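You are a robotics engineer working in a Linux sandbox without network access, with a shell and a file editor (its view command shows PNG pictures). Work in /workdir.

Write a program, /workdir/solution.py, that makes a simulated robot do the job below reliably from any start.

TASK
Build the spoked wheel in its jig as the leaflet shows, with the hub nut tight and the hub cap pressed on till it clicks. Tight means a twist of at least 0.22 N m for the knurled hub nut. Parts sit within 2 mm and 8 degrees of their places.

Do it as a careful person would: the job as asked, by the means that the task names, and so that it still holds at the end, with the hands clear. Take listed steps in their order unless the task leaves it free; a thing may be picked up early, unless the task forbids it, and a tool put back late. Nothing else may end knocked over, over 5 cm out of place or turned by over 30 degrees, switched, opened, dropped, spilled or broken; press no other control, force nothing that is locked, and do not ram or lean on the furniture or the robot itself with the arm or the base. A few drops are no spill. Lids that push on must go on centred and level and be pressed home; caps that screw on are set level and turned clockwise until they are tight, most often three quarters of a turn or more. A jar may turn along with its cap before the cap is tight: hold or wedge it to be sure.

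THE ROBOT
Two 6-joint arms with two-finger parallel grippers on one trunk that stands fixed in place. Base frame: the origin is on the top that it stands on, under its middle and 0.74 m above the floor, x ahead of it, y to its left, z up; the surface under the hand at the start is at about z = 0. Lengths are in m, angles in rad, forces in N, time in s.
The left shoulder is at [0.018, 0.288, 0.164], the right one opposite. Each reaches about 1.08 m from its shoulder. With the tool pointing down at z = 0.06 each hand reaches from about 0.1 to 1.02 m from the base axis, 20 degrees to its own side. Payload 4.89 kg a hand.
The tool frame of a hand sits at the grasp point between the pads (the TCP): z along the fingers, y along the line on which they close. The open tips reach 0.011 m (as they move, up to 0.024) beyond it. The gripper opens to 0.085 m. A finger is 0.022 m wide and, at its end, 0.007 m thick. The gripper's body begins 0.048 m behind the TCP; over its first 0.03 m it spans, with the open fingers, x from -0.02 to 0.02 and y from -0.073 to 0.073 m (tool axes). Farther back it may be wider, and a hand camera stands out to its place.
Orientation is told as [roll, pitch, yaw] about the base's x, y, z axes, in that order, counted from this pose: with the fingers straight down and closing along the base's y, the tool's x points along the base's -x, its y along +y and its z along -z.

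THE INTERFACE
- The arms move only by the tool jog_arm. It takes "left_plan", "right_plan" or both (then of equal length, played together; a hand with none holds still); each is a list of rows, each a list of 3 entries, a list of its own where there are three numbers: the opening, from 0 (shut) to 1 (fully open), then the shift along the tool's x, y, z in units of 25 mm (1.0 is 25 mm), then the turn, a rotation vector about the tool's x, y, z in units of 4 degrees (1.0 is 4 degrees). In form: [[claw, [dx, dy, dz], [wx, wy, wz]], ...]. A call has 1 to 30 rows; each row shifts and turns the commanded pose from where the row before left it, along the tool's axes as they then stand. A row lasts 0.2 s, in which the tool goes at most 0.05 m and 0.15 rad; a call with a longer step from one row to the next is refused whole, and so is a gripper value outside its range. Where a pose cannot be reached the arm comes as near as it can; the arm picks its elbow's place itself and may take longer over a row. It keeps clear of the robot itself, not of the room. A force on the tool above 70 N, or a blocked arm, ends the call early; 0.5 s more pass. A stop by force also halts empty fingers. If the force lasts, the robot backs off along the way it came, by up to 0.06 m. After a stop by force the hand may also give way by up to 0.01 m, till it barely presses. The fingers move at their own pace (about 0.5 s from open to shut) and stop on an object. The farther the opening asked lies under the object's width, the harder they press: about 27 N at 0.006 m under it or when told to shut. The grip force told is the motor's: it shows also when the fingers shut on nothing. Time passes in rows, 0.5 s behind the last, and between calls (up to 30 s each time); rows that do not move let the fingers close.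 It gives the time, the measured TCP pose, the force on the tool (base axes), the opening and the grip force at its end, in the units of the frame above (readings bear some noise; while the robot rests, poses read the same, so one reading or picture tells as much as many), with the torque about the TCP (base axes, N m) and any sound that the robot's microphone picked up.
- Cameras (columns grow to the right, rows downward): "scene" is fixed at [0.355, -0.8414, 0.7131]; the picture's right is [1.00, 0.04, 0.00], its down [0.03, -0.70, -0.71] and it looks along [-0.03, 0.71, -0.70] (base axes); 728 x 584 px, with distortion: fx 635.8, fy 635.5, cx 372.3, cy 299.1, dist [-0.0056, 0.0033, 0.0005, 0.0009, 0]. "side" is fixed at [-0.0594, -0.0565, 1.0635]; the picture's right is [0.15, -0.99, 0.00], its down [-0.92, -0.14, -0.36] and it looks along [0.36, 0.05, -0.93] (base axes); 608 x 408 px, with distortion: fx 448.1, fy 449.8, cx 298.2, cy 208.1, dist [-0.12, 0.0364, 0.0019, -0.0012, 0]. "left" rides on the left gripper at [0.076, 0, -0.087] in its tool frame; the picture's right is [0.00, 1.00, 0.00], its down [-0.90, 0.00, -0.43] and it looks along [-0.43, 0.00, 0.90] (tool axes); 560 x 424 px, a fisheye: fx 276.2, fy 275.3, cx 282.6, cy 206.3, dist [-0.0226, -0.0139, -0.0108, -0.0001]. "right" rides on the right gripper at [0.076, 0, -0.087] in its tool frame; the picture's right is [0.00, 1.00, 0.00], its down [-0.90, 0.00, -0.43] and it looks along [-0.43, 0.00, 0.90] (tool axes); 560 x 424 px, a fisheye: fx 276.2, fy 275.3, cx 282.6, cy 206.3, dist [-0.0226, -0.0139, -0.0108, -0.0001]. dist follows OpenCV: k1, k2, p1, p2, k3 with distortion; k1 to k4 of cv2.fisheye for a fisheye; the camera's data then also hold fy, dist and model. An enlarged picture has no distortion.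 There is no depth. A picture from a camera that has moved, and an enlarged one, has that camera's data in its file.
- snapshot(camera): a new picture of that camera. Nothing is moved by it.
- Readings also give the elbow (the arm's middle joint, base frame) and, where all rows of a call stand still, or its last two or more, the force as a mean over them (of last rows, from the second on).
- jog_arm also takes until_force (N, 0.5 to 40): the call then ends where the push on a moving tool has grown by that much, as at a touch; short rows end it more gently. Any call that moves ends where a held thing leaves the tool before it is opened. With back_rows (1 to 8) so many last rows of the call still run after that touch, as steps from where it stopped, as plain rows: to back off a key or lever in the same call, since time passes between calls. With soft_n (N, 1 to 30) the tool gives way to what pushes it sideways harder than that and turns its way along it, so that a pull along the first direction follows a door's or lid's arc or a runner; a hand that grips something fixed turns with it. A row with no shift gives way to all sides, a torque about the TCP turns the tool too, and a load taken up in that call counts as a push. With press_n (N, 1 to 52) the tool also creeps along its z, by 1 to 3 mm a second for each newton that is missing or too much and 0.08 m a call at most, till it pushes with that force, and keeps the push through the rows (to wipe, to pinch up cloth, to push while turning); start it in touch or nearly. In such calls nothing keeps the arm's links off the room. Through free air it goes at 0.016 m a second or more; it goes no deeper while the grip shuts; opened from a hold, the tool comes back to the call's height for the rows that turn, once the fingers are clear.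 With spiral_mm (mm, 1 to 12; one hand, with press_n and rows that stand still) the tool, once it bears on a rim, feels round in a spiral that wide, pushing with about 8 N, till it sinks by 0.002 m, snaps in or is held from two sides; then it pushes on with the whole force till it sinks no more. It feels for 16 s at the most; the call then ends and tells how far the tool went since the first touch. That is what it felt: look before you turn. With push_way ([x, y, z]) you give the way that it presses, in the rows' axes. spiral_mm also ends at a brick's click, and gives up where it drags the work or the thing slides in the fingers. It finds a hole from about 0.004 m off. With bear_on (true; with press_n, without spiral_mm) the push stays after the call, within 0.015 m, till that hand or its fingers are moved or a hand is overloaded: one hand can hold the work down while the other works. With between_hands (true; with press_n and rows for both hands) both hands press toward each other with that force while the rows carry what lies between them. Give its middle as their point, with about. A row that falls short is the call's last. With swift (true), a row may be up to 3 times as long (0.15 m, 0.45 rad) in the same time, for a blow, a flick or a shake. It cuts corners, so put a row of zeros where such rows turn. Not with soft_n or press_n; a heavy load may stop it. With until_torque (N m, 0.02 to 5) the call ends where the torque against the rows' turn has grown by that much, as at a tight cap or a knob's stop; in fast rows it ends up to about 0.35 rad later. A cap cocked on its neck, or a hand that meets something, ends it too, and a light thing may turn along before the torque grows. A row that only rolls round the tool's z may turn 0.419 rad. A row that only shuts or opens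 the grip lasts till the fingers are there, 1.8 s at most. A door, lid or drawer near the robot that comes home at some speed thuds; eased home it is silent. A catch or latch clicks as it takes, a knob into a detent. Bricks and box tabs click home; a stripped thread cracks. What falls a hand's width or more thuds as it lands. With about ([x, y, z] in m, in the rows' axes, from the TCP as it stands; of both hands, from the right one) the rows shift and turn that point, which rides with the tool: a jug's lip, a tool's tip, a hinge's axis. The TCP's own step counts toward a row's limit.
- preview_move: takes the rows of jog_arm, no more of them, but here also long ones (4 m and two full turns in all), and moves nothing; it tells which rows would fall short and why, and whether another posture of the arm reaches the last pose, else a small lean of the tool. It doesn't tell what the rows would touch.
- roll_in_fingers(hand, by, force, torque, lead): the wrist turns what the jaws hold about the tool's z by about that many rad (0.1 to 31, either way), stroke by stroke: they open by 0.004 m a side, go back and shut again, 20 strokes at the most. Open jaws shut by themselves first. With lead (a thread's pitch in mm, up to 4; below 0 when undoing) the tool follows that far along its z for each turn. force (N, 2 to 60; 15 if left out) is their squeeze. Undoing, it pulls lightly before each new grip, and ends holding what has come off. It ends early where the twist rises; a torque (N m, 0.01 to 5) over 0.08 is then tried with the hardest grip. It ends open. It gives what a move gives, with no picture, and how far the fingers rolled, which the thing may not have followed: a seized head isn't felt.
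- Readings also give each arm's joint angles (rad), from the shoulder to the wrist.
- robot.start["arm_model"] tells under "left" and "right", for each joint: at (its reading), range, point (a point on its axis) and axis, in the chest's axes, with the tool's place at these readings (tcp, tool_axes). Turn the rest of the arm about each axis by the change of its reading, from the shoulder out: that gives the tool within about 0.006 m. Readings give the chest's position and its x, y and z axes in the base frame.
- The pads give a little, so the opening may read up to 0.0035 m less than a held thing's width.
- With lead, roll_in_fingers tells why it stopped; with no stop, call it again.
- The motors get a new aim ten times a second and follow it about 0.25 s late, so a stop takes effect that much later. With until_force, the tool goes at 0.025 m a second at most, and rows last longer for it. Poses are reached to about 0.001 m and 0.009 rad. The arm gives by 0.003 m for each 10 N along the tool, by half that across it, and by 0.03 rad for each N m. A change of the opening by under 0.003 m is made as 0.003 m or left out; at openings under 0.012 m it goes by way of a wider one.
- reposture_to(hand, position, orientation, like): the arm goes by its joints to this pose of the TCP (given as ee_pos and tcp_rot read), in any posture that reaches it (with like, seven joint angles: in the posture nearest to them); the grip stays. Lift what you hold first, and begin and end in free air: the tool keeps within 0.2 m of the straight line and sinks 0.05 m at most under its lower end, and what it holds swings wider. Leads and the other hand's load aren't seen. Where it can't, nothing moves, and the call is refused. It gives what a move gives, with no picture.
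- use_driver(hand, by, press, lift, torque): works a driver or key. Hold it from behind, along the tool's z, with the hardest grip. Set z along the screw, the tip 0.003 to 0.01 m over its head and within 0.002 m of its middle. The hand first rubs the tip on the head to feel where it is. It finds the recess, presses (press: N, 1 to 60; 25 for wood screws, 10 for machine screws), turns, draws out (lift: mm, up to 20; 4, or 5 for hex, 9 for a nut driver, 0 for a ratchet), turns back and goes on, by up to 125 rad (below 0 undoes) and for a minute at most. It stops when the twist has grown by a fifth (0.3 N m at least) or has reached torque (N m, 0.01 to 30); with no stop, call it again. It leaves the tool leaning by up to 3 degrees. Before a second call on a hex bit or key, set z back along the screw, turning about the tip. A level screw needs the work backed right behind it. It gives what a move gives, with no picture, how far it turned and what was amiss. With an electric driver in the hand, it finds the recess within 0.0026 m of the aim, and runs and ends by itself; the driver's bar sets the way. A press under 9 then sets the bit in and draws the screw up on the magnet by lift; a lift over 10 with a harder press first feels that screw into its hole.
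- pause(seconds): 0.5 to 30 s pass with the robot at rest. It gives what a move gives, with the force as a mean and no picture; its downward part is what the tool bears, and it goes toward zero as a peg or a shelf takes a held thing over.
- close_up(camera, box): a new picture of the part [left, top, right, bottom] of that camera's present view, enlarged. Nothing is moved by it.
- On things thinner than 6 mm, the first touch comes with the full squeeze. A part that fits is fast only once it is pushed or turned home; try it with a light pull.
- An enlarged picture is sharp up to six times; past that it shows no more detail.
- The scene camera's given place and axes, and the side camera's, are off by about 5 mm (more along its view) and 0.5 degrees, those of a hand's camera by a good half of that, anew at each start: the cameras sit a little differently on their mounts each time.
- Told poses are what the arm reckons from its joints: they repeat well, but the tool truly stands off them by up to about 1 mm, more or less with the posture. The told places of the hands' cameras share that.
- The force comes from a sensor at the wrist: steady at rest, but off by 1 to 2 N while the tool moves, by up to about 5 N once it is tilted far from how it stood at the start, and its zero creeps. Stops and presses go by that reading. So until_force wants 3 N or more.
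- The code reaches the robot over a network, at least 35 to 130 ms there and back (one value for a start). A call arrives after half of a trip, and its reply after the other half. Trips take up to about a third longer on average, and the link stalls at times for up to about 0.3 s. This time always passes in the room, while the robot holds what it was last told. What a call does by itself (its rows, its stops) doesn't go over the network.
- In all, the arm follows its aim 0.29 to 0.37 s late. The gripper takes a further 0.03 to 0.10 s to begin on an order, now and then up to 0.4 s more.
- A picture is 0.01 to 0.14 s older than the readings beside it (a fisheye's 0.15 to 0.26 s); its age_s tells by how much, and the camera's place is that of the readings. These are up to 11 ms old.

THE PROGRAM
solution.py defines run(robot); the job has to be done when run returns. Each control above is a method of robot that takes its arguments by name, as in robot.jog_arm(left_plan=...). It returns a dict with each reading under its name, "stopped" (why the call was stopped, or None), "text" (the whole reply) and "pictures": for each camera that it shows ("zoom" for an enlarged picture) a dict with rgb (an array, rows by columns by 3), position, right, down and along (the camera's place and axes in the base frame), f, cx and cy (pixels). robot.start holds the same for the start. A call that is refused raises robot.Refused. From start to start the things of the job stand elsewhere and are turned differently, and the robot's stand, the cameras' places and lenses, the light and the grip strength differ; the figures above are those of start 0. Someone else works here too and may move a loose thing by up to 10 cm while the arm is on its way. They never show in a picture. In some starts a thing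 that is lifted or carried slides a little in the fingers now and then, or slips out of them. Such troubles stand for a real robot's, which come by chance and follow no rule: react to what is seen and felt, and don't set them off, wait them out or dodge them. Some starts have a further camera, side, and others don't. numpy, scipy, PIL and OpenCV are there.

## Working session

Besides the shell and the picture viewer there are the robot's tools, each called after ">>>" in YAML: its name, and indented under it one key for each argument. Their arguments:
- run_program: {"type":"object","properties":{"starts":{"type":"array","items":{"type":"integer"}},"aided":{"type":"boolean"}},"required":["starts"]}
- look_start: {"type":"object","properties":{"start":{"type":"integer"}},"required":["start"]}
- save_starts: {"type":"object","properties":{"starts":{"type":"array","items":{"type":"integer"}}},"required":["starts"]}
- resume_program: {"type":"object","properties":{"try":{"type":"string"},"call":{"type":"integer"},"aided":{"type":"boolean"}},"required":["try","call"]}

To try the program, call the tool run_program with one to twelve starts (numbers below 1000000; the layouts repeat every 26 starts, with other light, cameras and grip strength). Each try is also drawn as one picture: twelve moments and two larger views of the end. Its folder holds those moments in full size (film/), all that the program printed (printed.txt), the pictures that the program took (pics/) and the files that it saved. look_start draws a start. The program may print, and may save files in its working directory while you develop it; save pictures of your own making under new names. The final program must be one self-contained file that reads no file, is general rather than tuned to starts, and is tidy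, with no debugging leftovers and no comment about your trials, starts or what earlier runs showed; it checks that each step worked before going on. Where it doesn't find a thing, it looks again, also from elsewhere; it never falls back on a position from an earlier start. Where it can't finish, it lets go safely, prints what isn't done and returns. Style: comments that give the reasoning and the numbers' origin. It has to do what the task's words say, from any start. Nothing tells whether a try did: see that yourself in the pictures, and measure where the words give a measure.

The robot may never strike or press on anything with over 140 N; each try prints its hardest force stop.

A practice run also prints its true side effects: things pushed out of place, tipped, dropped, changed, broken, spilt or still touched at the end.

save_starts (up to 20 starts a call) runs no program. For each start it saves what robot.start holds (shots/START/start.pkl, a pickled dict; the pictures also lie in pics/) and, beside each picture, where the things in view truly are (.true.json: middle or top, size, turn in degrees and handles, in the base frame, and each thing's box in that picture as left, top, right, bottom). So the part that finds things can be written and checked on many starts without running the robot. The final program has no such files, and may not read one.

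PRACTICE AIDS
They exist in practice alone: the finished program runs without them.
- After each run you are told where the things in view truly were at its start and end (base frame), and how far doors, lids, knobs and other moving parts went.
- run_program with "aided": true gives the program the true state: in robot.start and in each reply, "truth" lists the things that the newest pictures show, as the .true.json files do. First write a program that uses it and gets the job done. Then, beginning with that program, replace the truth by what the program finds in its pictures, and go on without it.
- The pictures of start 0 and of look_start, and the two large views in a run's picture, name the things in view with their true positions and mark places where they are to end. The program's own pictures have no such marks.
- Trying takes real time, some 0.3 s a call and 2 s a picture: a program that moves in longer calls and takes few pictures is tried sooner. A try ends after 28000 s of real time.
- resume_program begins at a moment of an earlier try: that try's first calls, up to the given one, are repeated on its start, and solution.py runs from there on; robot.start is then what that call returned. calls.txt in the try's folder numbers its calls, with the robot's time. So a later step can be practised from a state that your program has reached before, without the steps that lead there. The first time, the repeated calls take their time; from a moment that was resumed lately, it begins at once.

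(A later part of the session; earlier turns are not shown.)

```bash
cd /workdir && cat src/40* src/50*
```

```text
# --------------------------------------------------------------------------
# The arms' geometry, as robot.start["arm_model"] gives it. The left arm is
# the right one's mirror image. Of the seven readings the third is no joint.
# --------------------------------------------------------------------------

OTHER = {"left": "right", "right": "left"}
MIRROR = {"right": np.eye(4), "left": np.diag([1.0, -1.0, 1.0, 1.0])}
SHOULDER = np.array([0.06, -0.42, 0.164])
UPPER_ARM, FOREARM, WRIST_ASIDE, WRIST_AHEAD, WRIST_TO_TCP = 0.425, 0.392, 0.134, 0.1, 0.242
FINGERS_DOWN = turn(y=np.pi)
CAMERA_MOUNT = shift(0.0763, 0, -0.0868) @ turn(y=-0.4454) @ turn(z=np.pi / 2)
WIDE_OPEN = 0.085


def tool_at(side, joints):
    base, upper, elbow, wrist, lean, roll = joints
    pitch = upper + elbow - wrist
    centre = (UPPER_ARM * np.sin(upper) + FOREARM * np.sin(upper + elbow) + WRIST_AHEAD * np.cos(pitch),
              WRIST_ASIDE,
              UPPER_ARM * np.cos(upper) + FOREARM * np.cos(upper + elbow) - WRIST_AHEAD * np.sin(pitch))
    tool = (shift(*SHOULDER) @ turn(z=base) @ shift(*centre) @ turn(y=pitch) @ turn(x=np.pi / 2 - lean)
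            @ turn(z=-roll) @ FINGERS_DOWN @ shift(z=WRIST_TO_TCP))
    return MIRROR[side] @ tool @ MIRROR[side]


def joints_for(side, tool, slack=0.0):
    """The elbow-up posture for a tool pose, or None where it is out of comfortable reach."""
    tool = MIRROR[side] @ tool @ MIRROR[side]
    centre = tool[:3, 3] - WRIST_TO_TCP * tool[:3, 2] - SHOULDER
    out = norm(centre[:2])
    if out < 0.26 - slack:    # nearer than this, the hand meets its own shoulder
        return None
    base = np.arctan2(centre[1], centre[0]) - np.arcsin(WRIST_ASIDE / out)
    M = turn(z=-base) @ tool @ FINGERS_DOWN
    pitch, lean, roll = np.arctan2(M[0, 2], M[2, 2]), np.arccos(-M[1, 2]), np.arctan2(-M[1, 0], M[1, 1])
    ahead = np.sqrt(out ** 2 - WRIST_ASIDE ** 2) - WRIST_AHEAD * np.cos(pitch)
    above = centre[2] + WRIST_AHEAD * np.sin(pitch)
    bend = (ahead ** 2 + above ** 2 - UPPER_ARM ** 2 - FOREARM ** 2) / (2 * UPPER_ARM * FOREARM)
    if not np.cos(2.8) < bend < np.cos(0.3) + slack or abs(lean - np.pi / 2) > 1.2 or abs(roll) > 2.9 + slack:
        return None
    elbow = np.arccos(bend)
    upper = np.arctan2(ahead, above) - np.arctan2(FOREARM * np.sin(elbow), UPPER_ARM + FOREARM * bend)
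    return np.array([base, upper, elbow, upper + elbow - pitch, lean, roll])


def tip_reach(opening):
    """How far the fingertips stand beyond the TCP: the links swing forward as they close.

    Measured by touching the table with these openings.
    """
    return np.interp(opening / MM, [10, 20, 30, 42, 57, 70, 85], [24.3, 24.2, 23.5, 22.2, 19.5, 16.1, 11.0]) * MM


def fingers_down(x, y, z, yaw=0.0, pitch=0.0):
    return shift(x, y, z) @ turn(z=yaw) @ turn(y=pitch) @ FINGERS_DOWN


def straight(start, end, step=0.046, turn_step=0.138):
    """Poses from start (left out) to end, within a row's limits of 0.05 m and 0.15 rad."""
    way, spin = end[:3, 3] - start[:3, 3], rotvec(inv(start) @ end)
    n = int(np.ceil(max(norm(way) / step, norm(spin) / turn_step, 1e-6)))
    return [shift(*way * k / n) @ start @ turn(*spin * k / n) for k in range(1, n + 1)]


def through(*stations):
    return [row for a, b in zip(stations, stations[1:]) for row in straight(a, b)]


def swept(side, start, end, keep_height=True):
    """Poses from start to end by even joint motion, which keeps the wrist off its stops and
    the hand off its own shoulder. None if some of it is out of reach."""
    first, last = joints_for(side, start, slack=0.02), joints_for(side, end)
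    if first is None or last is None:
        return None
    shares = np.linspace(0, 1, 2 + int(np.abs(last - first).max() / 0.12))[1:-1]
    stations = [tool_at(side, first + (last - first) * share) for share in shares]
    if keep_height:
        for station, share in zip(stations, shares):
            station[2, 3] = start[2, 3] + (end[2, 3] - start[2, 3]) * share
        if any(joints_for(side, station, slack=0.02) is None for station in stations):
            return None
    return through(start, *stations, end)


def gripper_shape(opening):
    """What the fingers and their links hide from the hand's own camera, in the tool's axes."""
    s = Shape()
    half, tip = opening / 2 / MM, tip_reach(opening) / MM
    boxes = [(11.3, half - 0.4, half + 7.5, tip - 42, tip - 1.5), (9, half, half + 15, tip - 42, tip - 7),
             (14, half + 1.5, half + 22, tip - 55, tip - 36), (14, half + 14, half + 42, tip - 75, tip - 42)]
    for share in (0, 0.33, 0.67, 1):        # the inner link runs from the finger to the palm
        y, z = half + 2 + share * (5 - half), tip - 55 + share * (-25 - tip)
        boxes.append((19.5, y, y + 45, z - 12, z + 3))
    for x, y0, y1, z0, z1 in boxes:
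        s.box((-x, y0, z0), (x, y1, z1))
        s.box((-x, -y1, z0), (x, -y0, z1))
    return s


def hand_balls(opening):
    """Balls (x, y, z, radius) that fill the hand, in the tool's axes. The first six are the fingertips."""
    half, tip = opening / 2 / MM, tip_reach(opening) / MM
    finger = [(x, half + 3.5, tip - 3, 3) for x in (-8.3, 0, 8.3)]
    finger += [(x, half + 7, tip - back, 7) for x in (-4, 4) for back in (13, 23, 33)]
    finger += [(0, half + 13, tip - 48, 15), (0, half + 28, tip - 60, 15), (0, 0.5 * half + 37, -70, 20)]
    balls = [(x, side * y, z, r) for x, y, z, r in finger for side in (-1, 1)]
    balls += [(0, 0, -70, 22), (0, 0, -110, 42), (0, 0, -165, 48), (0, 0, -242, 68), (82, 0, -100, 30)]
    return np.array(balls) * MM


def arm_balls(side, joints):
    """Balls along the forearm, and beside its ends for the elbow and the first wrist joint, in the base frame."""
    base, upper, elbow = joints[:3]
    along, aside, radii = np.array([(0, 1, 0.06), (0, 0, 0.06), (0.6, 0, 0.05), (0.8, 0, 0.05), (1, 0, 0.06),
                                    (1, 1, 0.06)]).T
    points = np.c_[UPPER_ARM * np.sin(upper) + along * FOREARM * np.sin(upper + elbow), aside * WRIST_ASIDE,
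                   UPPER_ARM * np.cos(upper) + along * FOREARM * np.cos(upper + elbow)]
    return np.c_[apply(MIRROR[side] @ shift(*SHOULDER) @ turn(z=base), points), radii]


def shoulder_shape(upper_arm):
    """The right arm's foot and shoulder, turned with its first joint, and its upper arm if that stands upright."""
    s = Shape()
    s.tube(0, 76, 0, 30)
    s.tube(0, 62, 30, 235)
    for half_x, half_z in ((60, 25), (45, 45), (25, 60)):
        s.box((-half_x, 0, 164 - half_z), (half_x, 208, 164 + half_z))
    if upper_arm:
        s.tube(0, 55, 164, 650, at=(0, 138))
    return s


def mast_shape():
    s = Shape()
    s.tube(0, 48, 0, 95)
    s.box((-80, -28, 85), (80, 28, 115))
    for k in range(9):      # the pole leans back by a fifth
        s.tube(0, 32, 95 + 100 * k, 195 + 100 * k, at=(-20 * k, 0))
    return s


def shoulder_at(side, base):
    return MIRROR[side] @ shift(*SHOULDER[:2]) @ turn(z=base)


# Parked, an arm stands folded over its own foot with the upper arm behind it, off the work.
PARKED = np.array([1.48, 0, 0.35, 0.35, np.pi / 2, 0])
OWN_SHOULDER, PARKED_ARM, MAST = shoulder_shape(False), shoulder_shape(True), mast_shape()


# --------------------------------------------------------------------------
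# What stands on the bench
# --------------------------------------------------------------------------

class Trouble(Exception):
    """A step did not work out; the message says how."""


CELL = 5 * MM
MAP = np.stack(np.meshgrid(np.arange(-0.08, 0.9, CELL), np.arange(-0.85, 0.75, CELL), [0.0], indexing="ij"),
               axis=-1)[:, :, 0]
ROBOT_FEET = (MAP[..., 0] < 0.14) & (np.abs(MAP[..., 1]) > 0.35)      # and what they hide from the cameras
CLUTTER_TOP = 28 * MM       # the racks and the peg board stay under this


def disc(radius):
    return cv2.getStructuringElement(cv2.MORPH_ELLIPSE, (2 * int(radius / CELL) + 1,) * 2)


def distance_map(taken):
    return cv2.distanceTransform(np.uint8(~taken), cv2.DIST_L2, 5) * CELL


def read_map(values, points):
    index = np.clip((points[:, :2] - MAP[0, 0, :2]) / CELL + 0.5, 0, np.array(values.shape) - 1).astype(int)
    return values[index[:, 0], index[:, 1]]


def footprint(shape, place, margin):
    return shape.distance(apply(inv(place), MAP.reshape(-1, 3) + 2 * MM * UP)).reshape(MAP.shape[:2]) < margin


def match_footprint(bare, shape):
    """Where on the map a shape stands: no bare table just inside its outline, and much just outside."""
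    ticks = np.arange(-62, 63) * CELL
    patch = np.stack(np.meshgrid(ticks, ticks, [2 * MM], indexing="ij"), axis=-1).reshape(-1, 3)
    matches = []
    for yaw in np.radians(np.arange(-45, 45)):
        inside = np.uint8(shape.distance(apply(turn(z=-yaw), patch)) < 0).reshape(len(ticks), -1)
        outer, inner = cv2.dilate(inside, disc(0.015)) - inside, inside - cv2.erode(inside, disc(0.015))
        score = cv2.filter2D(np.float32(bare), -1, outer / outer.sum() - 2.0 * inner / inner.sum(),
                             borderType=cv2.BORDER_CONSTANT)
        matches.append((score.max(), shift(*MAP.reshape(-1, 3)[score.argmax()]) @ turn(z=yaw)))
    return max(matches, key=lambda match: match[0])[1]


class Bench:
    """The places of the jig, the leaflet, the parts and everything else, from wide pictures."""

    def __init__(self, views):
        cells = MAP.reshape(-1, 3)
        self.bare = np.any([view.sees(cells) & view.materials["bare"][view.cells(view.project(cells))]
                            for view in views], axis=0).reshape(MAP.shape[:2])
        self.board, self.leaflet = match_footprint(self.bare, BOARD), match_footprint(self.bare, LEAFLET)
        self.rim = self.pin = self.board
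        self.parts = []
        self.ruled_out = []     # (kind, point) where a close look found none
        self.tried = []         # tool poses of the grasps tried in the present step
        self.map_clutter()

    def things(self, but=None):
        return ([(BOARD, self.board), (RIM, self.rim), (PIN, self.pin), (LEAFLET, self.leaflet), (MAST, np.eye(4))]
                + [(part.kind.shape, part.place) for part in self.parts if part is not but])

    def tall_things(self):
        return [(LEAFLET, self.leaflet), (MAST, np.eye(4)), *((PARKED_ARM, shoulder_at(s, PARKED[0])) for s in OTHER)]

    def loose(self, kind):
        return [part for part in self.parts if part.kind is kind and not part.built]

    def map_clutter(self):
        """Whatever covers the table and has no model: tall where it is wide, like a wall, else low."""
        for part in self.parts:
            if part.foot < 2 * MM:
                self.bare |= footprint(part.kind.shape, part.place, 12 * MM)
        known = footprint(BOARD, self.board, 12 * MM) | footprint(LEAFLET, self.leaflet, 12 * MM)
        unknown = ~(self.bare | known | ROBOT_FEET) & (MAP[..., 0] > 0.06)
        low, tall = (cv2.morphologyEx(np.uint8(unknown), cv2.MORPH_OPEN, disc(r)) > 0 for r in (CELL, 0.065))
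        # A side wall runs on beside the robot, where an elbow can swing into it, about 20 mm off the table's edge.
        wall = tall[np.abs(MAP[:, 0, 0] - 0.35) < 0.12].all(0, keepdims=True)
        self.to_low, self.to_tall = distance_map(low), distance_map(tall | (cv2.erode(np.uint8(wall), disc(0.02)) > 0))

    def gaps(self, balls, but=None, more=(), clutter=True):
        """How far each ball (x, y, z, radius) is from the nearest thing, up to 0.06 m."""
        centres, radii = balls[:, :3], balls[:, 3]
        gaps = np.minimum(read_map(self.to_tall, centres) - radii, 0.06)
        if clutter:
            over = np.maximum(centres[:, 2] - CLUTTER_TOP, 0)
            gaps = np.minimum(gaps, np.hypot(read_map(self.to_low, centres), over) - radii)
        for shape, place in (*self.things(but), *more):
            local = apply(inv(place), centres)
            near = norm(local - np.clip(local, shape.corners.min(0), shape.corners.max(0))) - radii < gaps
            gaps[near] = np.minimum(gaps[near], shape.distance(local[near]) - radii[near])
        return gaps

    def room(self, side, tools, opening, but=None, load=np.zeros((0, 3)), more=(), clutter=True):
        """The least gap round the hand, its load and the forearm at each tool pose; -1 where it is out of reach."""
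        room = np.full(len(tools), -1.0)
        postures = {k: joints for k, tool in enumerate(tools) if (joints := joints_for(side, tool, 0.02)) is not None}
        if not postures:
            return room
        hand = np.vstack([hand_balls(opening), np.c_[load, 0 * load[:, 0]]])
        balls = np.array([np.vstack([np.c_[apply(tools[k], hand[:, :3]), hand[:, 3]], arm_balls(side, joints)])
                          for k, joints in postures.items()])
        own = np.concatenate([apply(inv(shoulder_at(side, joints[0])), some[:, :3])
                              for joints, some in zip(postures.values(), balls)])
        parked = (PARKED_ARM, shoulder_at(OTHER[side], PARKED[0]))
        gaps = np.minimum(self.gaps(balls.reshape(-1, 4), but, (parked, *more), clutter),
                          OWN_SHOULDER.distance(own) - balls[..., 3].ravel()).reshape(balls.shape[:2])
        # The bulky parts are known less well than the fingers, so they get 8 mm more; only fingers may near the table.
        bulky = balls[..., 3] > 18 * MM
        over = balls[..., 2] - balls[..., 3]
        room[list(postures)] = (np.where(bulky | (over < MM), np.minimum(gaps, over), gaps) - 8 * MM * bulky).min(1)
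        return room

    def best_views(self, views, point):
        """The two views that show a point from nearest, with the leaflet and the shoulders out of the way."""
        clear = [view for view in views if view.sees(point + grid(0.025, 0.025), self.tall_things()).all()]
        return sorted(clear or views, key=lambda view: -view.scale(point))[:2]

    def suspects(self, views, kind, points):
        """Those of the points that have the kind's colour in the views, the nearest views counting most."""
        total = weight = 1e-9
        for view in views:
            trust = view.sees(points) * view.scale(points) ** 6
            total, weight = total + trust * view.share(kind.material, points, kind.width), weight + trust
        return points[(total > 0.3 * weight) & (weight > 1)]

    def spot(self, views, kind, points, tilt):
        """Likely places of a part that lies at this tilt over one of the points: (merit, place)."""
        rest = kind.resting(tilt)
        height = apply(rest, kind.shape.middle)
        points = self.suspects(views, kind, points[self.unclaimed(kind, points)] + height) - height
        tiles, guesses = np.floor(points / 0.06), []
        for tile in np.unique(tiles, axis=0):     # within a tile the part shows much the same outline
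            some = points[(tiles == tile).all(1)]
            centre = some.mean(0)
            near = self.best_views(views, centre + height)
            places = [shift(*centre) @ turn(z=spin) @ rest for spin in kind.spins(tilt, 2.5 * MM)]
            scores, which = search(near[:1], kind.shape, places, some - centre, 2.5 * MM)
            guesses += [(s, p, shift(*p - centre) @ places[k], near) for s, p, k in zip(scores, some, which)]
        tried, found = [], []
        for _, point, guess, near in sorted(guesses, key=lambda g: -g[0]):
            if len(tried) < 2 * self.missing(kind) + 5 and all(norm(point - other) > 0.02 for other in tried):
                tried.append(point)
                ends = [guess, turned_about(point, 0, 0, np.pi) @ guess] if kind is SPOKE else [guess]
                place, score = max((locate(near[0], kind, end, 7 * MM, 0.15, self.things()) for end in ends),
                                   key=lambda result: result[1])
                second = locate(near[-1], kind, place, 3 * MM, 0, self.things())[1]
                found.append((0.6 * score + 0.4 * second, place))
        return found

    def missing(self, kind):
        return kind.count - sum(part.kind is kind for part in self.parts)

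    def clashes(self, part, but=None):
        """Whether a part would lie inside something else, as when the hub's flange is taken for the ring."""
        core = apply(part.place, part.kind.shape.core)
        return np.mean((self.gaps(np.c_[core, 0 * core[:, 0]], but, clutter=False) < 0) | (core[:, 2] < -MM)) > 0.25

    def unclaimed(self, kind, points):
        """Which of the points lie off the known parts, and off the places where this kind was ruled out."""
        taken = [(other.middle, max(12 * MM, other.kind.width / 2)) for other in self.parts]
        taken += [(point, 12 * MM) for other, point in self.ruled_out if other is kind]
        return np.all([norm((points - point)[..., :2]) > radius for point, radius in [(0 * UP, 0), *taken]], axis=0)

    def find_missing(self, views, centre, radius):
        """Searches wide pictures for missing parts that lie on a level surface. A close look confirms them later."""
        region = (self.to_tall > 0) & ~footprint(LEAFLET, self.leaflet, 0) & (norm((MAP - centre)[..., :2]) < radius)
        region &= ~ROBOT_FEET
        on_board = footprint(BOARD, self.board, 0)
        floors = [MAP[region & ~on_board], MAP[region & on_board] + BOARD_TOP * UP,
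                  MAP[region & (self.to_low < 15 * MM)] + RACK_TOP * UP]
        for kind in KINDS:
            leads, sure = [], 0.7 if kind is SPOKE else 0.45     # an empty rack looks a little like spokes
            for floor, tilt in product(floors[::-1] if kind is SPOKE else floors, np.radians(kind.tilts)):
                # The way that parts are laid out comes first; the others are tried while doubt remains.
                if sum(score > sure for score, _ in leads) < self.missing(kind) and len(floor):
                    likely = 0.75 if leads else 1.0
                    found = [(likely * score, Part(kind, place)) for score, place in self.spot(views, kind, floor, tilt)]
                    leads += [(score, part) for score, part in found
                              if self.unclaimed(kind, part.middle) and not self.clashes(part)]
            for score, part in sorted(leads, key=lambda lead: -lead[0]):
                if score > sure - 0.23 and self.missing(kind) and self.unclaimed(kind, part.middle):
                    self.parts.append(part)

    def leads_in_space(self, views, kind, points):
        """The poses of any height and tilt that fit best what the known parts leave unexplained in the views."""
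        views = [view.without(self.parts) for view in views]
        points, leads = self.suspects(views, kind, points), []
        tiles = np.floor((points - points.min(0, initial=1)) / 0.1)
        # Seen coarsely, a part looks much the same either way round, so each third of its attitudes gives its own leads.
        for attitudes in np.array_split(kind.attitudes(3 * MM), 3):
            guesses, taken = [], []
            for tile in np.unique(tiles, axis=0):
                some = points[(tiles == tile).all(1)]
                centre = some.mean(0)
                scores, which = search(views, kind.shape, shift(*centre) @ attitudes, some - centre, 2.5 * MM)
                guesses += zip(scores, some, which)
            for _, point, k in sorted(guesses, key=lambda guess: -guess[0]):
                if len(taken) < 4 and all(norm(point - other) > 11 * MM for other in taken):
                    taken.append(point)
                    leads.append(shift(*point) @ attitudes[k])
        return leads

    def settle_lead(self, views, kind, place):
        """Fits a lead freely to all the views, and lays it on a surface that it then nearly rests on: (merit, place)."""
        others = self.things()
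        for reach in (5 * MM, 2.5 * MM):
            place = fit(views, kind.shape, place, np.array([4, 4, 4, 200, 200, 200]) * MM, reach, others)
            if kind.period == FIFTH:
                place = best_of(views, kind.shape, [place @ turn(z=k * FIFTH / 18) for k in range(18)], grid(0, 1), MM)
        if self.clashes(Part(kind, place)):
            return 0.0, place
        places = [(0.0, place)]
        for floor in (0, BOARD_TOP):
            laid = Part(kind, place).laid_on(floor)
            if apart(kind.shape, laid, place) < 5 * MM:
                places.append((0.05, fit(views, kind.shape, laid, level(2 * MM, 0.05), 2 * MM, others)))
        # The arm's errors differ from view to view, so each view may shift the part a little before it judges.
        return max(((bonus + np.mean([self.judge(view, kind, place) for view in views]), place) for bonus, place in places),
                   key=lambda result: result[0])

    def judge(self, view, kind, place):
        place = fit([view], kind.shape, place, level(MM, 0), 1.5 * MM, self.things())
        return support([view], kind.shape, place, self.things())

    def find_strays(self, views, centre, radius):
        """Searches close-ups from several sides for missing parts, which may lie any way on top of other things."""
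        for part in [part for part in self.parts if not part.built]:      # what fell may have knocked others away
            if all(view.sees(part.middle + grid(0.04, 0.04), self.tall_things()).all() for view in views):
                place, score = max((locate(view, part.kind, part.place, 8 * MM, 0.15, self.things(part)) for view in views),
                                   key=lambda result: result[1])
                part.place = place
                if score < 0.5:
                    self.parts.remove(part)
        points = np.concatenate([(*centre[:2], z * MM) + grid(radius, 4 * MM) for z in range(2, 75, 5)])
        for kind in KINDS:
            while self.missing(kind):
                leads = self.leads_in_space(views, kind, points)
                score, place = max((self.settle_lead(views, kind, lead) for lead in leads),
                                   key=lambda result: result[0], default=(0, None))
                if score < 0.5:
                    break
                self.parts.append(Part(kind, place))
```

```bash
cd /workdir && cat src/60* src/70*
```

```text
# --------------------------------------------------------------------------
# One arm with its gripper and its camera
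# --------------------------------------------------------------------------

class NoWay(Trouble):
    """The hand can't get to a pose without meeting something."""


class Lost(Trouble):
    """The part is no longer in the fingers, or no longer where it was seen."""

    def __init__(self, part, why):
        super().__init__(f"the {part.kind.name} {why}")
        self.part = part


class Arm:
    def __init__(self, robot, side, readings):
        self.robot, self.side, self.readings = robot, side, readings    # both arms share the readings
        self.claw = WIDE_OPEN               # the opening asked for
        self.part = self.hold = None        # what it holds, and that part's pose in the tool's axes
        self.mount_error = np.eye(4)
        self.calibrated = self.parked = self.clicked = False
        self.lens = robot.snapshot(camera=side)["pictures"][side]
        # With the hand open, these two patches of the picture always show its grey links.
        grey = np.concatenate([self.lens["rgb"][315:345, 60:130], self.lens["rgb"][315:345, 435:505]]).reshape(-1, 3)
        self.white = np.median(grey / np.maximum(grey.mean(1, keepdims=True), 1), axis=0)

    def read(self, name):
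        return np.array(self.readings[f"{self.side}_{name}"], float)

    @property
    def tool(self):
        return pose(self.read("ee_pos"), Rotation.from_euler("xyz", self.read("tcp_rot")).as_matrix()) @ FINGERS_DOWN

    @property
    def joints(self):
        return np.delete(self.read("joint angles"), 2)

    def plan(self, poses):
        steps = [inv(a) @ b for a, b in zip([self.tool, *poses], poses)]
        return {f"{self.side}_plan": [[float(self.claw / WIDE_OPEN), (step[:3, 3] / (25 * MM)).tolist(),
                                       (np.degrees(rotvec(step)) / 4).tolist()] for step in steps]}

    def can_follow(self, poses):
        """Asks the robot, which knows its own body best."""
        some = poses[::-1][::1 + len(poses) // 31][::-1]
        try:
            return "fall short" not in self.robot.preview_move(**self.plan(some))["text"]
        except self.robot.Refused:
            return False

    def follow(self, poses, **options):
        """Plays the poses as rows and returns why the robot stopped early, if it did."""
        for first in range(0, len(poses), 30):
            reply = self.robot.jog_arm(**self.plan(poses[first:first + 30]), **options)
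            self.readings.update(reply)
            self.clicked |= any(sound in str(reply.get("heard")) for sound in ("snap", "click"))
            if self.part:
                self.part.place = self.tool @ self.hold
                if self.read("opening") < self.claw + 2 * MM:       # nothing keeps the fingers apart
                    part, self.part = self.part, None
                    raise Lost(part, "slipped out of the fingers")
            if self.readings["stopped"]:
                return self.readings["stopped"]
        return None

    def move(self, poses):
        """A move through free air. The arm lags behind its aim, so a still row ends it."""
        stopped = self.follow([*poses, poses[-1]])
        if stopped:
            raise Trouble(f"the {self.side} arm was stopped: {stopped}")

    def settle(self, target):
        """Brings the tool onto a pose as nearly as its aims, in steps of 1 mm and 0.009 rad, allow."""
        for _ in range(4):
            if np.abs(self.tool - target)[:3, 3].max() < 0.6 * MM and norm(rotvec(inv(self.tool) @ target)) < 0.008:
                return
            self.move(straight(self.tool, target))
        if norm((self.tool - target)[:3, 3]) > 2.5 * MM:
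            raise Trouble(f"the {self.side} arm falls short of its aim")

    def touch(self, target, force=6):
        """Goes slowly toward a pose, and stops at the first touch."""
        return self.follow([*straight(self.tool, target, 3 * MM), target], until_force=force)

    def grip(self, opening):
        self.claw = np.clip(opening, 0, WIDE_OPEN)
        self.follow([self.tool] * 3)

    def let_go(self):
        """Opens by 5 mm a side, which clears the part and stays off its neighbours."""
        self.part = None
        self.grip(self.read("opening") + 10 * MM)

    def roll(self, **options):
        """Turns what lies between the fingers, stroke by stroke, and returns how far they rolled."""
        self.readings.update(self.robot.roll_in_fingers(hand=self.side, **options))
        self.claw = min(self.read("opening"), WIDE_OPEN)
        return abs(self.readings["fingers rolled"])

    def by_joints(self, *postures):
        stations = [self.tool]
        for a, b in zip([self.joints, *postures], postures):
            stations += [tool_at(self.side, q) for q in np.linspace(a, b, 2 + int(np.abs(b - a).max() / 0.07))[1:]]
        self.move(through(*stations))

    @property
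    def ready(self):
        """High over its own side of the bench, clear of the leaflet and of the other arm."""
        return fingers_down(0.38, 0.28 if self.side == "left" else -0.28, 0.38)

    def park(self):
        """From the ready pose; it folds first and swings inward after, to pass the mast."""
        self.by_joints(PARKED * (0.3, 1, 1, 1, 1, 1), PARKED)
        self.parked = True

    def unpark(self):
        if self.parked:
            self.by_joints(PARKED * (0.3, 1, 1, 1, 1, 1), joints_for(self.side, self.ready))
            self.parked = False

    def view(self, picture):
        # A picture tells the hand's orientation with more digits than the readings do.
        axes = Rotation.from_matrix(np.c_[picture["right"], picture["down"], picture["along"]]).as_matrix()
        tool = pose(self.read("ee_pos"), axes @ CAMERA_MOUNT[:3, :3].T)
        hand = [(gripper_shape(self.read("opening")), tool)]
        return View(picture, tool @ CAMERA_MOUNT, self.mount_error, self.white, hand)

    def snapshot(self):
        self.follow([self.tool])    # a picture is up to 0.26 s old, so the arm has to have been at rest
        return self.view(self.robot.snapshot(camera=self.side)["pictures"][self.side])

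    def close_up(self, point, radius):
        """An enlarged picture of what lies within `radius` of a point."""
        wide = View(self.lens, self.tool @ CAMERA_MOUNT, self.mount_error)
        size, half = np.array(wide.rgb.shape[1::-1]), max(radius * wide.scale(point), 30)
        middle = np.clip(wide.project(point), 10, size - 10)
        box = np.clip([middle - half, middle + half], 0, size).astype(int).ravel().tolist()
        return self.view(self.robot.close_up(camera=self.side, box=box)["pictures"]["zoom"])


# --------------------------------------------------------------------------
# Choosing how to take a part
# --------------------------------------------------------------------------

CRUISE = 0.145          # a TCP height at which even the hub, held, passes over the built wheel
STAND_OFF = 0.10        # from so far behind its grasp the hand takes a last look at a part
PLAYS = (16 * MM, 7 * MM)       # the fingers come down this much wider than the part; the less, where it is tight
SQUEEZE = 8 * MM        # asked this far under the part's width, the fingers press their hardest
LEANS = (-0.8, -0.65, -0.45, -0.25, 0, 0.25, 0.45, 0.65, 0.8, 0.95, 1.1)    # farther, camera or wrist meet the table


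@dataclass(eq=False)
class Grasp:
    tool: np.ndarray
    width: float        # of the part between the pads
    set_down: float     # the hand's lean for setting the part down to take it anew; None: it can go straight in
    cost: float
    side: str = None
    opening: float = None


def close_by(tool, other):
    return norm((tool - other)[:3, 3]) < 20 * MM and norm(rotvec(inv(tool) @ other)) < 0.3


def pad_offset(kind, heights):
    """Where on the pads the grip point comes to lie, as the tool's shift from it.

    `heights` lists (lean, height of the grip point over the surface) for taking and for setting down.
    A leaning fingertip dips one corner, which has to stay 1.5 mm over the surface in both.
    """
    aside, depth = np.meshgrid(np.arange(-6, 7) * MM, np.arange(kind.depth, -2.1 * MM, -0.5 * MM))
    fits = np.all([height - depth * np.cos(lean) + aside * np.sin(lean) - 11 * MM * abs(np.sin(lean)) > 1.49 * MM
                   for lean, height in heights], axis=0)
    if not fits.any():
        return None
    best = np.argmax(np.where(fits, depth - 0.2 * np.abs(aside), -1))
    return shift(aside.flat[best], 0, depth.flat[best] - tip_reach(kind.width))


def straight_holds(part):
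    """Yields the grasps in which the part can go straight to its seat.

    A slight lean, or a bank across a thin spoke, takes the hand's bulk away from what stands close by.
    """
    kind = part.kind
    # A spoke that doesn't lie flat on the table or the jig's board is borne at its ends, with room under its middle.
    flat = kind is SPOKE and part.rests_on(0, BOARD_TOP)
    spins, banks = ((0, np.pi), (0, -0.17, 0.17)) if kind is SPOKE else (np.arange(24) * np.pi / 12, (0,))
    for lean in (0, -0.25, 0.25):
        offset = pad_offset(kind, [(lean, 2 * MM if flat else kind.depth + 1.5 * MM)])
        for (rank, grip), spin, bank in product(enumerate(np.array(kind.grips) * MM), spins, banks):
            tool = part.place @ fingers_down(*grip, spin, lean) @ turn(x=bank) @ offset
            if tilt_of(tool @ FINGERS_DOWN) < 0.8:
                cost = 0.5 * rank + (8 if flat else 3) * abs(lean) + 6 * abs(bank) + tilt_of(tool @ FINGERS_DOWN)
                yield Grasp(tool, kind.width, None, cost)


def passing_holds(part):
    """Yields grasps, with the jaws closing level, from which the part is set down
    in the open, as nearly upright as the wrist can turn it."""
    kind, axis = part.kind, part.place[:3, 2]
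    if kind is SPOKE or abs(axis[2]) < 0.96:
        along = part.place[:3, 0] if kind is SPOKE else axis
        yaws = np.arctan2(along[1], along[0]) + np.array([0, np.pi])
    else:
        yaws = np.arange(24) * np.pi / 12
    rests = [(sign * tilt, kind.resting(tilt)) for tilt in np.radians(sorted(kind.tilts)) for sign in (1, -1)]
    grips = [(np.array(grip) * MM, kind.width) for grip in kind.grips]
    grips += [(np.array(grip) * MM, width * MM) for grip, width in kind.spare_grips]
    for (rank, (grip, width)), yaw, lean in product(enumerate(grips), yaws, LEANS):
        point = apply(part.place, grip)
        tilt = np.arctan2(axis @ (np.cos(yaw), np.sin(yaw), 0), axis[2])
        for rest, resting in rests:
            after = wrap(lean + rest - tilt)
            if LEANS[0] - 0.01 < after < LEANS[-1] + 0.01 and abs(rest) < max(abs(tilt) - 0.5, 0.1):
                offset = pad_offset(kind, [(lean, point[2] - part.foot), (after, apply(resting, grip)[2])])
                if offset is not None:
                    cost = 4 + 2 * abs(rest) + abs(after - 0.1) + abs(lean) + 0.2 * rank
                    yield Grasp(fingers_down(*point, yaw, lean) @ offset, width, after, cost)
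                break


def grasps_of(bench, part, arm):
    """All grasps with room for the hand, the best first: upright, roomy, untried, and near the arm that is at work."""
    holds, grasps = [*straight_holds(part), *passing_holds(part)], []
    for side, play, width in product(OTHER, PLAYS, {hold.width for hold in holds}):
        some = [hold for hold in holds if hold.width == width]
        rooms = bench.room(side, [hold.tool for hold in some], width + play, part, clutter=False)
        some = [hold for hold, room in zip(some, rooms) if room > 0.5 * MM]
        tools = [hold.tool @ shift(z=-back) for hold in some for back in (5 * MM, 0.03, STAND_OFF)]
        # The clutter's true shape isn't known, so it only counts against a grasp; the fingers feel their way.
        rooms, guesses = (bench.room(side, tools, width + play, part, clutter=clutter).reshape(-1, 3).min(1)
                          for clutter in (False, part.foot < BOARD_TOP / 2))
        for hold, room, guess in zip(some, rooms, guesses):
            tool, behind = hold.tool, hold.tool @ shift(z=-STAND_OFF)
            joints = joints_for(side, tool)
            if room > 0.5 * MM and joints is not None and joints_for(side, behind) is not None:
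                travel = 0.1 * abs(joints[5] - arm.joints[5]) + 0.03 * joints[5] ** 2 + 0.4 * (not close_by(arm.tool, behind))
                cramped = 2 * np.clip(1 - guess / (12 * MM), 0, 2) ** 2 + 3 * (guess < 0) - 8 * guess + (play < PLAYS[0])
                tried = sum(norm((tool - old)[:3, 3]) < 12 * MM and abs(tool[:3, 1] @ old[:3, 1]) > 0.9 for old in bench.tried)
                grasps.append(replace(hold, cost=hold.cost + travel + cramped + 3 * tried, side=side, opening=width + play))
    return sorted(grasps, key=lambda grasp: grasp.cost)
```

```bash
cd /workdir && sed -n 1,280p src/80*
```

```text
# --------------------------------------------------------------------------
# The job
# --------------------------------------------------------------------------

@dataclass(eq=False)
class Step:
    name: str
    kind: Kind
    guide: Kind     # the part that centres it; None for the jig's pin
    height: float   # of its foot when it is set on, in mm, from the parts' sizes
    spin: float = 0.0     # from a low pin of the rim


# In the leaflet's order.
STEPS = [Step("hub", HUB, None, 14.5),
         *(Step(f"lower spoke {k + 1}", SPOKE, HUB, 26.5, k * FIFTH) for k in range(5)),
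         Step("ring", RING, HUB, 31.0, FIFTH / 2),
         *(Step(f"upper spoke {k + 1}", SPOKE, RING, 43.2, (k + 0.5) * FIFTH) for k in range(5)),
         Step("cover", COVER, HUB, 47.5), Step("nut", NUT, HUB, 61.3),
         Step("bush", BUSH, HUB, 48.5), Step("cap", CAP, BUSH, 70.5)]

# From these places of the right hand its camera sees all of the mat.
STATIONS = ((0.5, -0.33), (0.33, -0.4), (0.13, -0.15), (0.19, 0.2), (0.46, 0.2))
NUT_TOP = 67.5 * MM     # when it is down on the cover
NUT_TWIST = 0.35        # N m; 0.22 is asked for, the rest allows for the wrist sensor's error


def raised(tool, height):
    return shift(z=max(height - tool[2, 3], 0)) @ tool


class Job:
    def __init__(self, robot):
        readings = dict(robot.start)
        self.robot, self.arms = robot, {side: Arm(robot, side, readings) for side in OTHER}
        self.arm = self.arms["right"]       # the arm at work; the other one is parked
        self.bench = None
        self.to_do = list(STEPS)
        self.grasp = None                   # the last one made
        self.last_seen = None               # where a part went missing
        self.offsets = cycle([(0, 0), (0.04, 0.03), (0.05, -0.02)])     # each survey looks from other places

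    # ---- getting about

    def room(self, arm, tools):
        load = apply(arm.hold, arm.part.kind.shape.corners[::3]) if arm.part else np.zeros((0, 3))
        return self.bench.room(arm.side, tools, max(arm.claw, arm.read("opening")), arm.part, load)

    def route(self, arm, target, then=()):
        """The lowest way up, across and down to a pose that keeps 15 mm off everything, and from whose end
        the arm can go on through the poses `then`. None if there is none."""
        refusals = 0
        for height, detour in product((CRUISE, 0.22, 0.3, 0.38), ((), [(0.3, 0.0)], [arm.ready[:2, 3] * 1.2])):
            stations = [raised(arm.tool, height), *(fingers_down(*p, height) for p in detour), raised(target, height)]
            legs = [swept(arm.side, a, b) for a, b in zip(stations, stations[1:])]
            if None in legs:
                continue
            poses = sum(legs, [])
            poses = straight(arm.tool, stations[0]) * int(arm.tool[2, 3] < height - 2 * MM) + poses
            poses += straight(stations[-1], target) * int(target[2, 3] < height)
            room = self.room(arm, [arm.tool, *poses])
            if room.min() > min(15 * MM, room[0] - 2 * MM, room[-1] - 2 * MM):
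                if arm.can_follow([*poses, *then]):
                    return poses
                refusals += 1
                if refusals == 2:       # two ways can't both be at fault, so the pose itself is
                    break
        return None

    def go(self, *targets, arm=None):
        """Goes to the first of the poses that there is a way to, and returns it."""
        arm = arm or self.arm
        arm.unpark()
        for target in targets:
            poses = self.route(arm, target)
            if poses:
                arm.move([*poses, target])
                if norm((arm.tool - target)[:3, 3]) > 3 * MM:
                    arm.settle(target)
                return target
        raise NoWay(f"the {arm.side} hand has no way to where it is needed")

    def easiest(self, arm, tools, margin=0.0):
        """Those of the poses that have room, the one with the least roll of the wrist first."""
        free = [(tool, joints_for(arm.side, tool)) for tool, room in zip(tools, self.room(arm, tools)) if room > margin]
        rolls = [(tool, abs(joints[5] - arm.joints[5]) + abs(joints[5]) ** 2 / 4) for tool, joints in free
                 if joints is not None]
        return [tool for tool, _ in sorted(rolls, key=lambda pair: pair[1])]

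    def use(self, side):
        other = self.arms[OTHER[side]]
        if not other.parked:
            self.go(other.ready, arm=other)
            other.park()
        self.arm = self.arms[side]
        self.arm.unpark()
        if not self.arm.calibrated:
            self.calibrate()

    # ---- looking

    def over_wheel(self, tool, height=CRUISE):
        """The pose, turned like `tool`, from which the camera sees the hub past the fingers and what they hold."""
        return raised(pose(self.bench.rim[:3, 3] + 0.04 * UP, tool[:3, :3]) @ shift(-0.035, 0, 0.04 - height), height)

    def calibrate(self):
        """Finds how the camera truly sits on its hand: seen from opposite sides, the rim has to be in one place."""
        arm, bench, views, rims = self.arm, self.bench, [], []
        facing = (joints_for(arm.side, fingers_down(*bench.rim[:2, 3], CRUISE))[0]) * MIRROR[arm.side][1, 1]
        around = np.concatenate([grid(15 * MM, 1.5 * MM) + z * MM * UP for z in range(-8, 9, 2)])
        for spin, height in ((-1.57, 0.27), (-1.57, 0.11), (1.57, 0.11), (1.57, 0.27)):
            self.go(self.over_wheel(fingers_down(0, 0, 0, facing + spin), height))
            views.append(arm.close_up(bench.rim[:3, 3] + 0.04 * UP, 0.13))
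            rim = best_of(views[-1:], RIM, [bench.rim], around, 1.5 * MM)
            rim = fit(views[-1:], RIM, rim, np.array([3, 3, 3, 5, 5, 0]) * MM, 2 * MM)
            if not rims:
                rim = best_of(views, RIM_PINS, [rim @ turn(z=a) for a in np.linspace(-FIFTH / 2, FIFTH / 2, 73)],
                              grid(0, 1), 1.5 * MM)
                bench.rim = shift(*rim[:2, 3]) @ turn(z=yaw_of(rim))
            rims.append(rim[:3, 3])
        # First the camera's shift alone, from where each picture puts the rim; then everything, from the edges.
        terms = np.concatenate([np.c_[np.eye(3)[:, :2], -view.camera[:3, :3]] for view in views])
        x, y, *offset = np.linalg.lstsq(terms, np.concatenate(rims), rcond=None)[0]
        for view in views:
            view.camera = view.camera @ shift(*offset)
        rim = fit(views, RIM, pose((x, y, 0), bench.rim[:3, :3]), level(3 * MM, 0.02),
                  mount_spread=np.array([3, 3, 3, 6, 6, 6]) * MM)
        if support(views, RIM, rim) < 0.45:
            raise Trouble("the jig with the rim is not where it seemed to be")
        arm.mount_error, arm.calibrated = inv(views[0].told) @ views[0].camera, True
        bench.rim = bench.pin = rim
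        bench.board = pose(rim[:3, 3], bench.board[:3, :3])

    def survey(self):
        """Pictures of the whole bench from above the leaflet's top, and a search in them for the jig and the parts."""
        arm, views, offset = self.arm, [], next(self.offsets)
        if self.bench:
            self.go(arm.ready)
        for station in STATIONS:
            arm.by_joints(joints_for(arm.side, fingers_down(*np.add(station, offset), 0.35), slack=0.02))
            views.append(arm.snapshot())
        self.bench = Bench(views)
        self.calibrate()
        for view in views:
            view.camera = view.told @ arm.mount_error
        self.bench.find_missing(views, self.bench.rim[:3, 3], 0.65)
        self.bench.map_clutter()

    def look_round(self, point):
        """Searches the surroundings of a point from three directions, some 0.4 rad apart and as steep as may be."""
        arm, bench, point = self.arm, self.bench, np.r_[point[:2], 0.02]
        arm.claw, wide, close = WIDE_OPEN, [], []
        tools = [shift(*point) @ turn(*lean) @ fingers_down(0, 0, 0, k * np.pi / 2) @ shift(-0.04, 0, -0.25)
                 for lean in grid(0.7, 0.2) for k in range(4)]
        tools = self.easiest(arm, tools, 15 * MM)

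        def worth(tool):
            eye = (tool @ CAMERA_MOUNT)[:3, 3]
            hidden = np.any([shape.hides(apply(inv(place), point + grid(0.1, 0.05)), apply(inv(place), eye))
                             for shape, place in bench.tall_things()], axis=0).mean()
            spread = min([0.4, *(norm(unit(eye - point) - unit(view.camera[:3, 3] - point)) for view in wide)])
            roll = abs(joints_for(arm.side, tool)[5] - arm.joints[5])
            return spread - 0.4 * norm(unit(eye - point)[:2]) - 0.5 * hidden - 0.03 * roll

        for _ in range(3):
            self.go(*sorted(tools, key=worth, reverse=True)[:12])
            wide.append(arm.snapshot())
            close.append(arm.close_up(point, 0.16))
        bench.find_strays(close, point, 0.14)
        bench.find_missing(wide, point, 0.35)

    def take_stock(self):
        """Looks for whatever is missing: first where it was last seen, then all over the bench, the nearest first."""
        if not self.arms["right"].calibrated:
            self.survey()
        bench = self.bench
        start = bench.rim[:3, 3] if self.last_seen is None else self.last_seen
        points = bench.rim[:3, 3] + grid(0.61, 0.2)
        points = points[(read_map(bench.to_tall, points) > 0) & (points[:, 0] > 0)]
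        for point in [start, *sorted(points, key=lambda p: norm(p - start))]:
            if any(bench.missing(kind) for kind in KINDS):
                with suppress(NoWay):
                    self.look_round(point)

    def look_at(self, part):
        """Measures a loose part from close by, and makes sure that it is what it seemed from afar."""
        bench, kind = self.bench, part.kind
        view, others = self.arm.close_up(part.middle, kind.shape.radius + 20 * MM), bench.things(part)
        place, best = locate(view, kind, part.place, 15 * MM, 0.25 if kind is SPOKE else FIFTH / 2, others)
        seen = Part(kind, place)
        if not part.rests_on(0, BOARD_TOP, RACK_TOP):
            seen.place = fit([view], kind.shape, place, np.array([2, 2, 1.5, 60, 60, 60]) * MM, 2 * MM, others)
            best = support([view], kind.shape, seen.place, others)
        elif best < 0.72:       # it may lie another way up, or be a look-alike
            scores = {seen: best + 0.08}
            for other in (kind, *{HUB: [RING], RING: [COVER]}.get(kind, [])):
                for tilt in np.radians(other.tilts if other is kind else [0]):
                    guess = shift(*part.middle[:2], part.foot) @ other.resting(tilt)
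                    place, score = locate(view, other, guess, 18 * MM, np.pi, others)
                    scores[Part(other, place)] = score
            seen, best = max(scores.items(), key=lambda item: item[1])
        if seen.kind is not kind and best > 0.5:
            bench.parts = [other for other in bench.parts if other.kind is not seen.kind] + [seen]
        if seen.kind is not kind or best <= 0.5 or bench.clashes(seen, part):
            bench.ruled_out.append((kind, part.middle))
            raise Lost(part, "is not where it was seen")
        part.place = seen.place

    def look_in_hand(self, doubt):
        """Measures how the part lies in the fingers: as it was gripped, when only its depth is unsure, or slid and
        swung. Free to do that, a fit always gains a little, so it has to gain much unless there is doubt already."""
        arm, kind = self.arm, self.arm.part.kind
        views = [arm.close_up(arm.part.middle, kind.shape.radius + 14 * MM)]
        tool = views[0].hand[0][1]
        held, tips = tool @ arm.hold, apply(tool, (0, 0, tip_reach(kind.width) - kind.depth))
        place = best_of(views, kind.shape, [held], np.linspace(-3, 3, 7)[:, None] * MM * tool[:3, 2], 0.7 * MM)
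        place = fit(views, kind.shape, place, np.array([1.2, 0.7, 1.6, 4, 6, 50]) * MM, 1.5 * MM, axes=tool)
        swung = [turned_about(tips, *tool[:3, 1] * a) @ held for a in np.linspace(-0.42, 0.42, 15)]
        slid = best_of(views, kind.shape, swung, grid(14 * MM, MM) @ tool[:3, [0, 2, 1]].T, 0.8 * MM)
        slid = fit(views, kind.shape, slid, np.array([2, 0.7, 2, 20, 150, 50]) * MM, 1.5 * MM, axes=tool)
        if support(views, kind.shape, slid) > support(views, kind.shape, place) + (0.08 if doubt else 0.18):
            place = slid
        arm.hold, arm.part.place = inv(tool) @ place, place

    def look_at_wheel(self, step):
        """Measures the rim and the step's guide with the hand turned as it will be, so the arm's errors cancel."""
        arm, bench = self.arm, self.bench
        if step.kind.period:
            views = [arm.close_up(bench.rim[:3, 3] + 0.04 * UP, 0.12)]
            rim = best_of(views, RIM_PINS, [bench.rim @ turn(z=a) for a in np.linspace(-0.1, 0.1, 21)], grid(0, 1), MM)
            bench.rim = fit(views, RIM, rim, level(2 * MM, 0.03), 2 * MM, bench.things())
        if step.guide is None:
            views = [arm.close_up(apply(bench.pin, PIN.middle), 0.03)]
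            bench.pin = fit(views, PIN, bench.rim, level(MM, 0), 2 * MM, bench.things())
        else:
            guide = self.guide(step)
            view = arm.close_up(guide.middle, 0.045)
            guide.place, _ = locate(view, guide.kind, guide.place, 2.5 * MM, 0.15 * (step.kind is SPOKE), bench.things(guide))

    def guide(self, step):
        return next(part for part in self.bench.parts if part.kind is step.guide)

    def seats(self, step):
        """The poses, all alike, in which the step's part sits right."""
        rim = self.bench.rim @ turn(z=step.spin)
        guide = self.guide(step).place if step.guide else self.bench.pin
        if step.kind is SPOKE:      # from its pin to the middle of its slot, 20 mm out from the hub's axis
            pin = apply(rim, (PIN_CIRCLE, 0, 0))
            slot = yaw_of(rim) + wrap(yaw_of(guide) - yaw_of(rim), FIFTH)
            x, y = pin[:2] - guide[:2, 3] - 20 * MM * np.array([np.cos(slot), np.sin(slot)])
            return [shift(*pin[:2], step.height * MM) @ turn(z=np.arctan2(y, x))]
        return [shift(*guide[:2, 3], step.height * MM) @ turn(z=yaw_of(rim) + spin)
                for spin in np.arange(0, 6.2, step.kind.period or np.pi / 8)]

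    # ---- handling

    def fits(self, grasp, part, step):
        """Whether the hand, holding the part so, has reach and room at one of its seats."""
        tools = [shift(z=10 * MM) @ seat @ inv(part.place) @ grasp.tool for seat in self.seats(step)]
        pairs = ([tool, self.over_wheel(tool)] for tool in tools)
        return any(all(joints_for(grasp.side, tool, -0.03) is not None for tool in pair)
                   and self.bench.room(grasp.side, pair, grasp.opening, part, clutter=False).min() > 3 * MM for pair in pairs)

    def choose(self, part, step):
        """Yields (cost, grasp) for the grasps from which a part can be set in or set down, the best first."""
        grasps = grasps_of(self.bench, part, self.arm)[:150]
        while grasps:
            costs = [grasp.cost + 1.2 * (grasp.side != self.arm.side) for grasp in grasps]      # changing arms is slow
            grasp = grasps.pop(np.argmin(costs))
            if grasp.set_down is not None or self.fits(grasp, part, step):
                yield min(costs), grasp

    def approach(self, part, step):
        """Picks a grasp, puts its arm to work, and returns the grasp and the way to stand off from it."""
        for _, grasp in self.choose(part, step):
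            self.use(grasp.side)
            arm, behind = self.arm, grasp.tool @ shift(z=-STAND_OFF)
            arm.claw, descent = grasp.opening, straight(behind, grasp.tool)
            if close_by(arm.tool, behind):
                if arm.can_follow([behind, *descent]):
```

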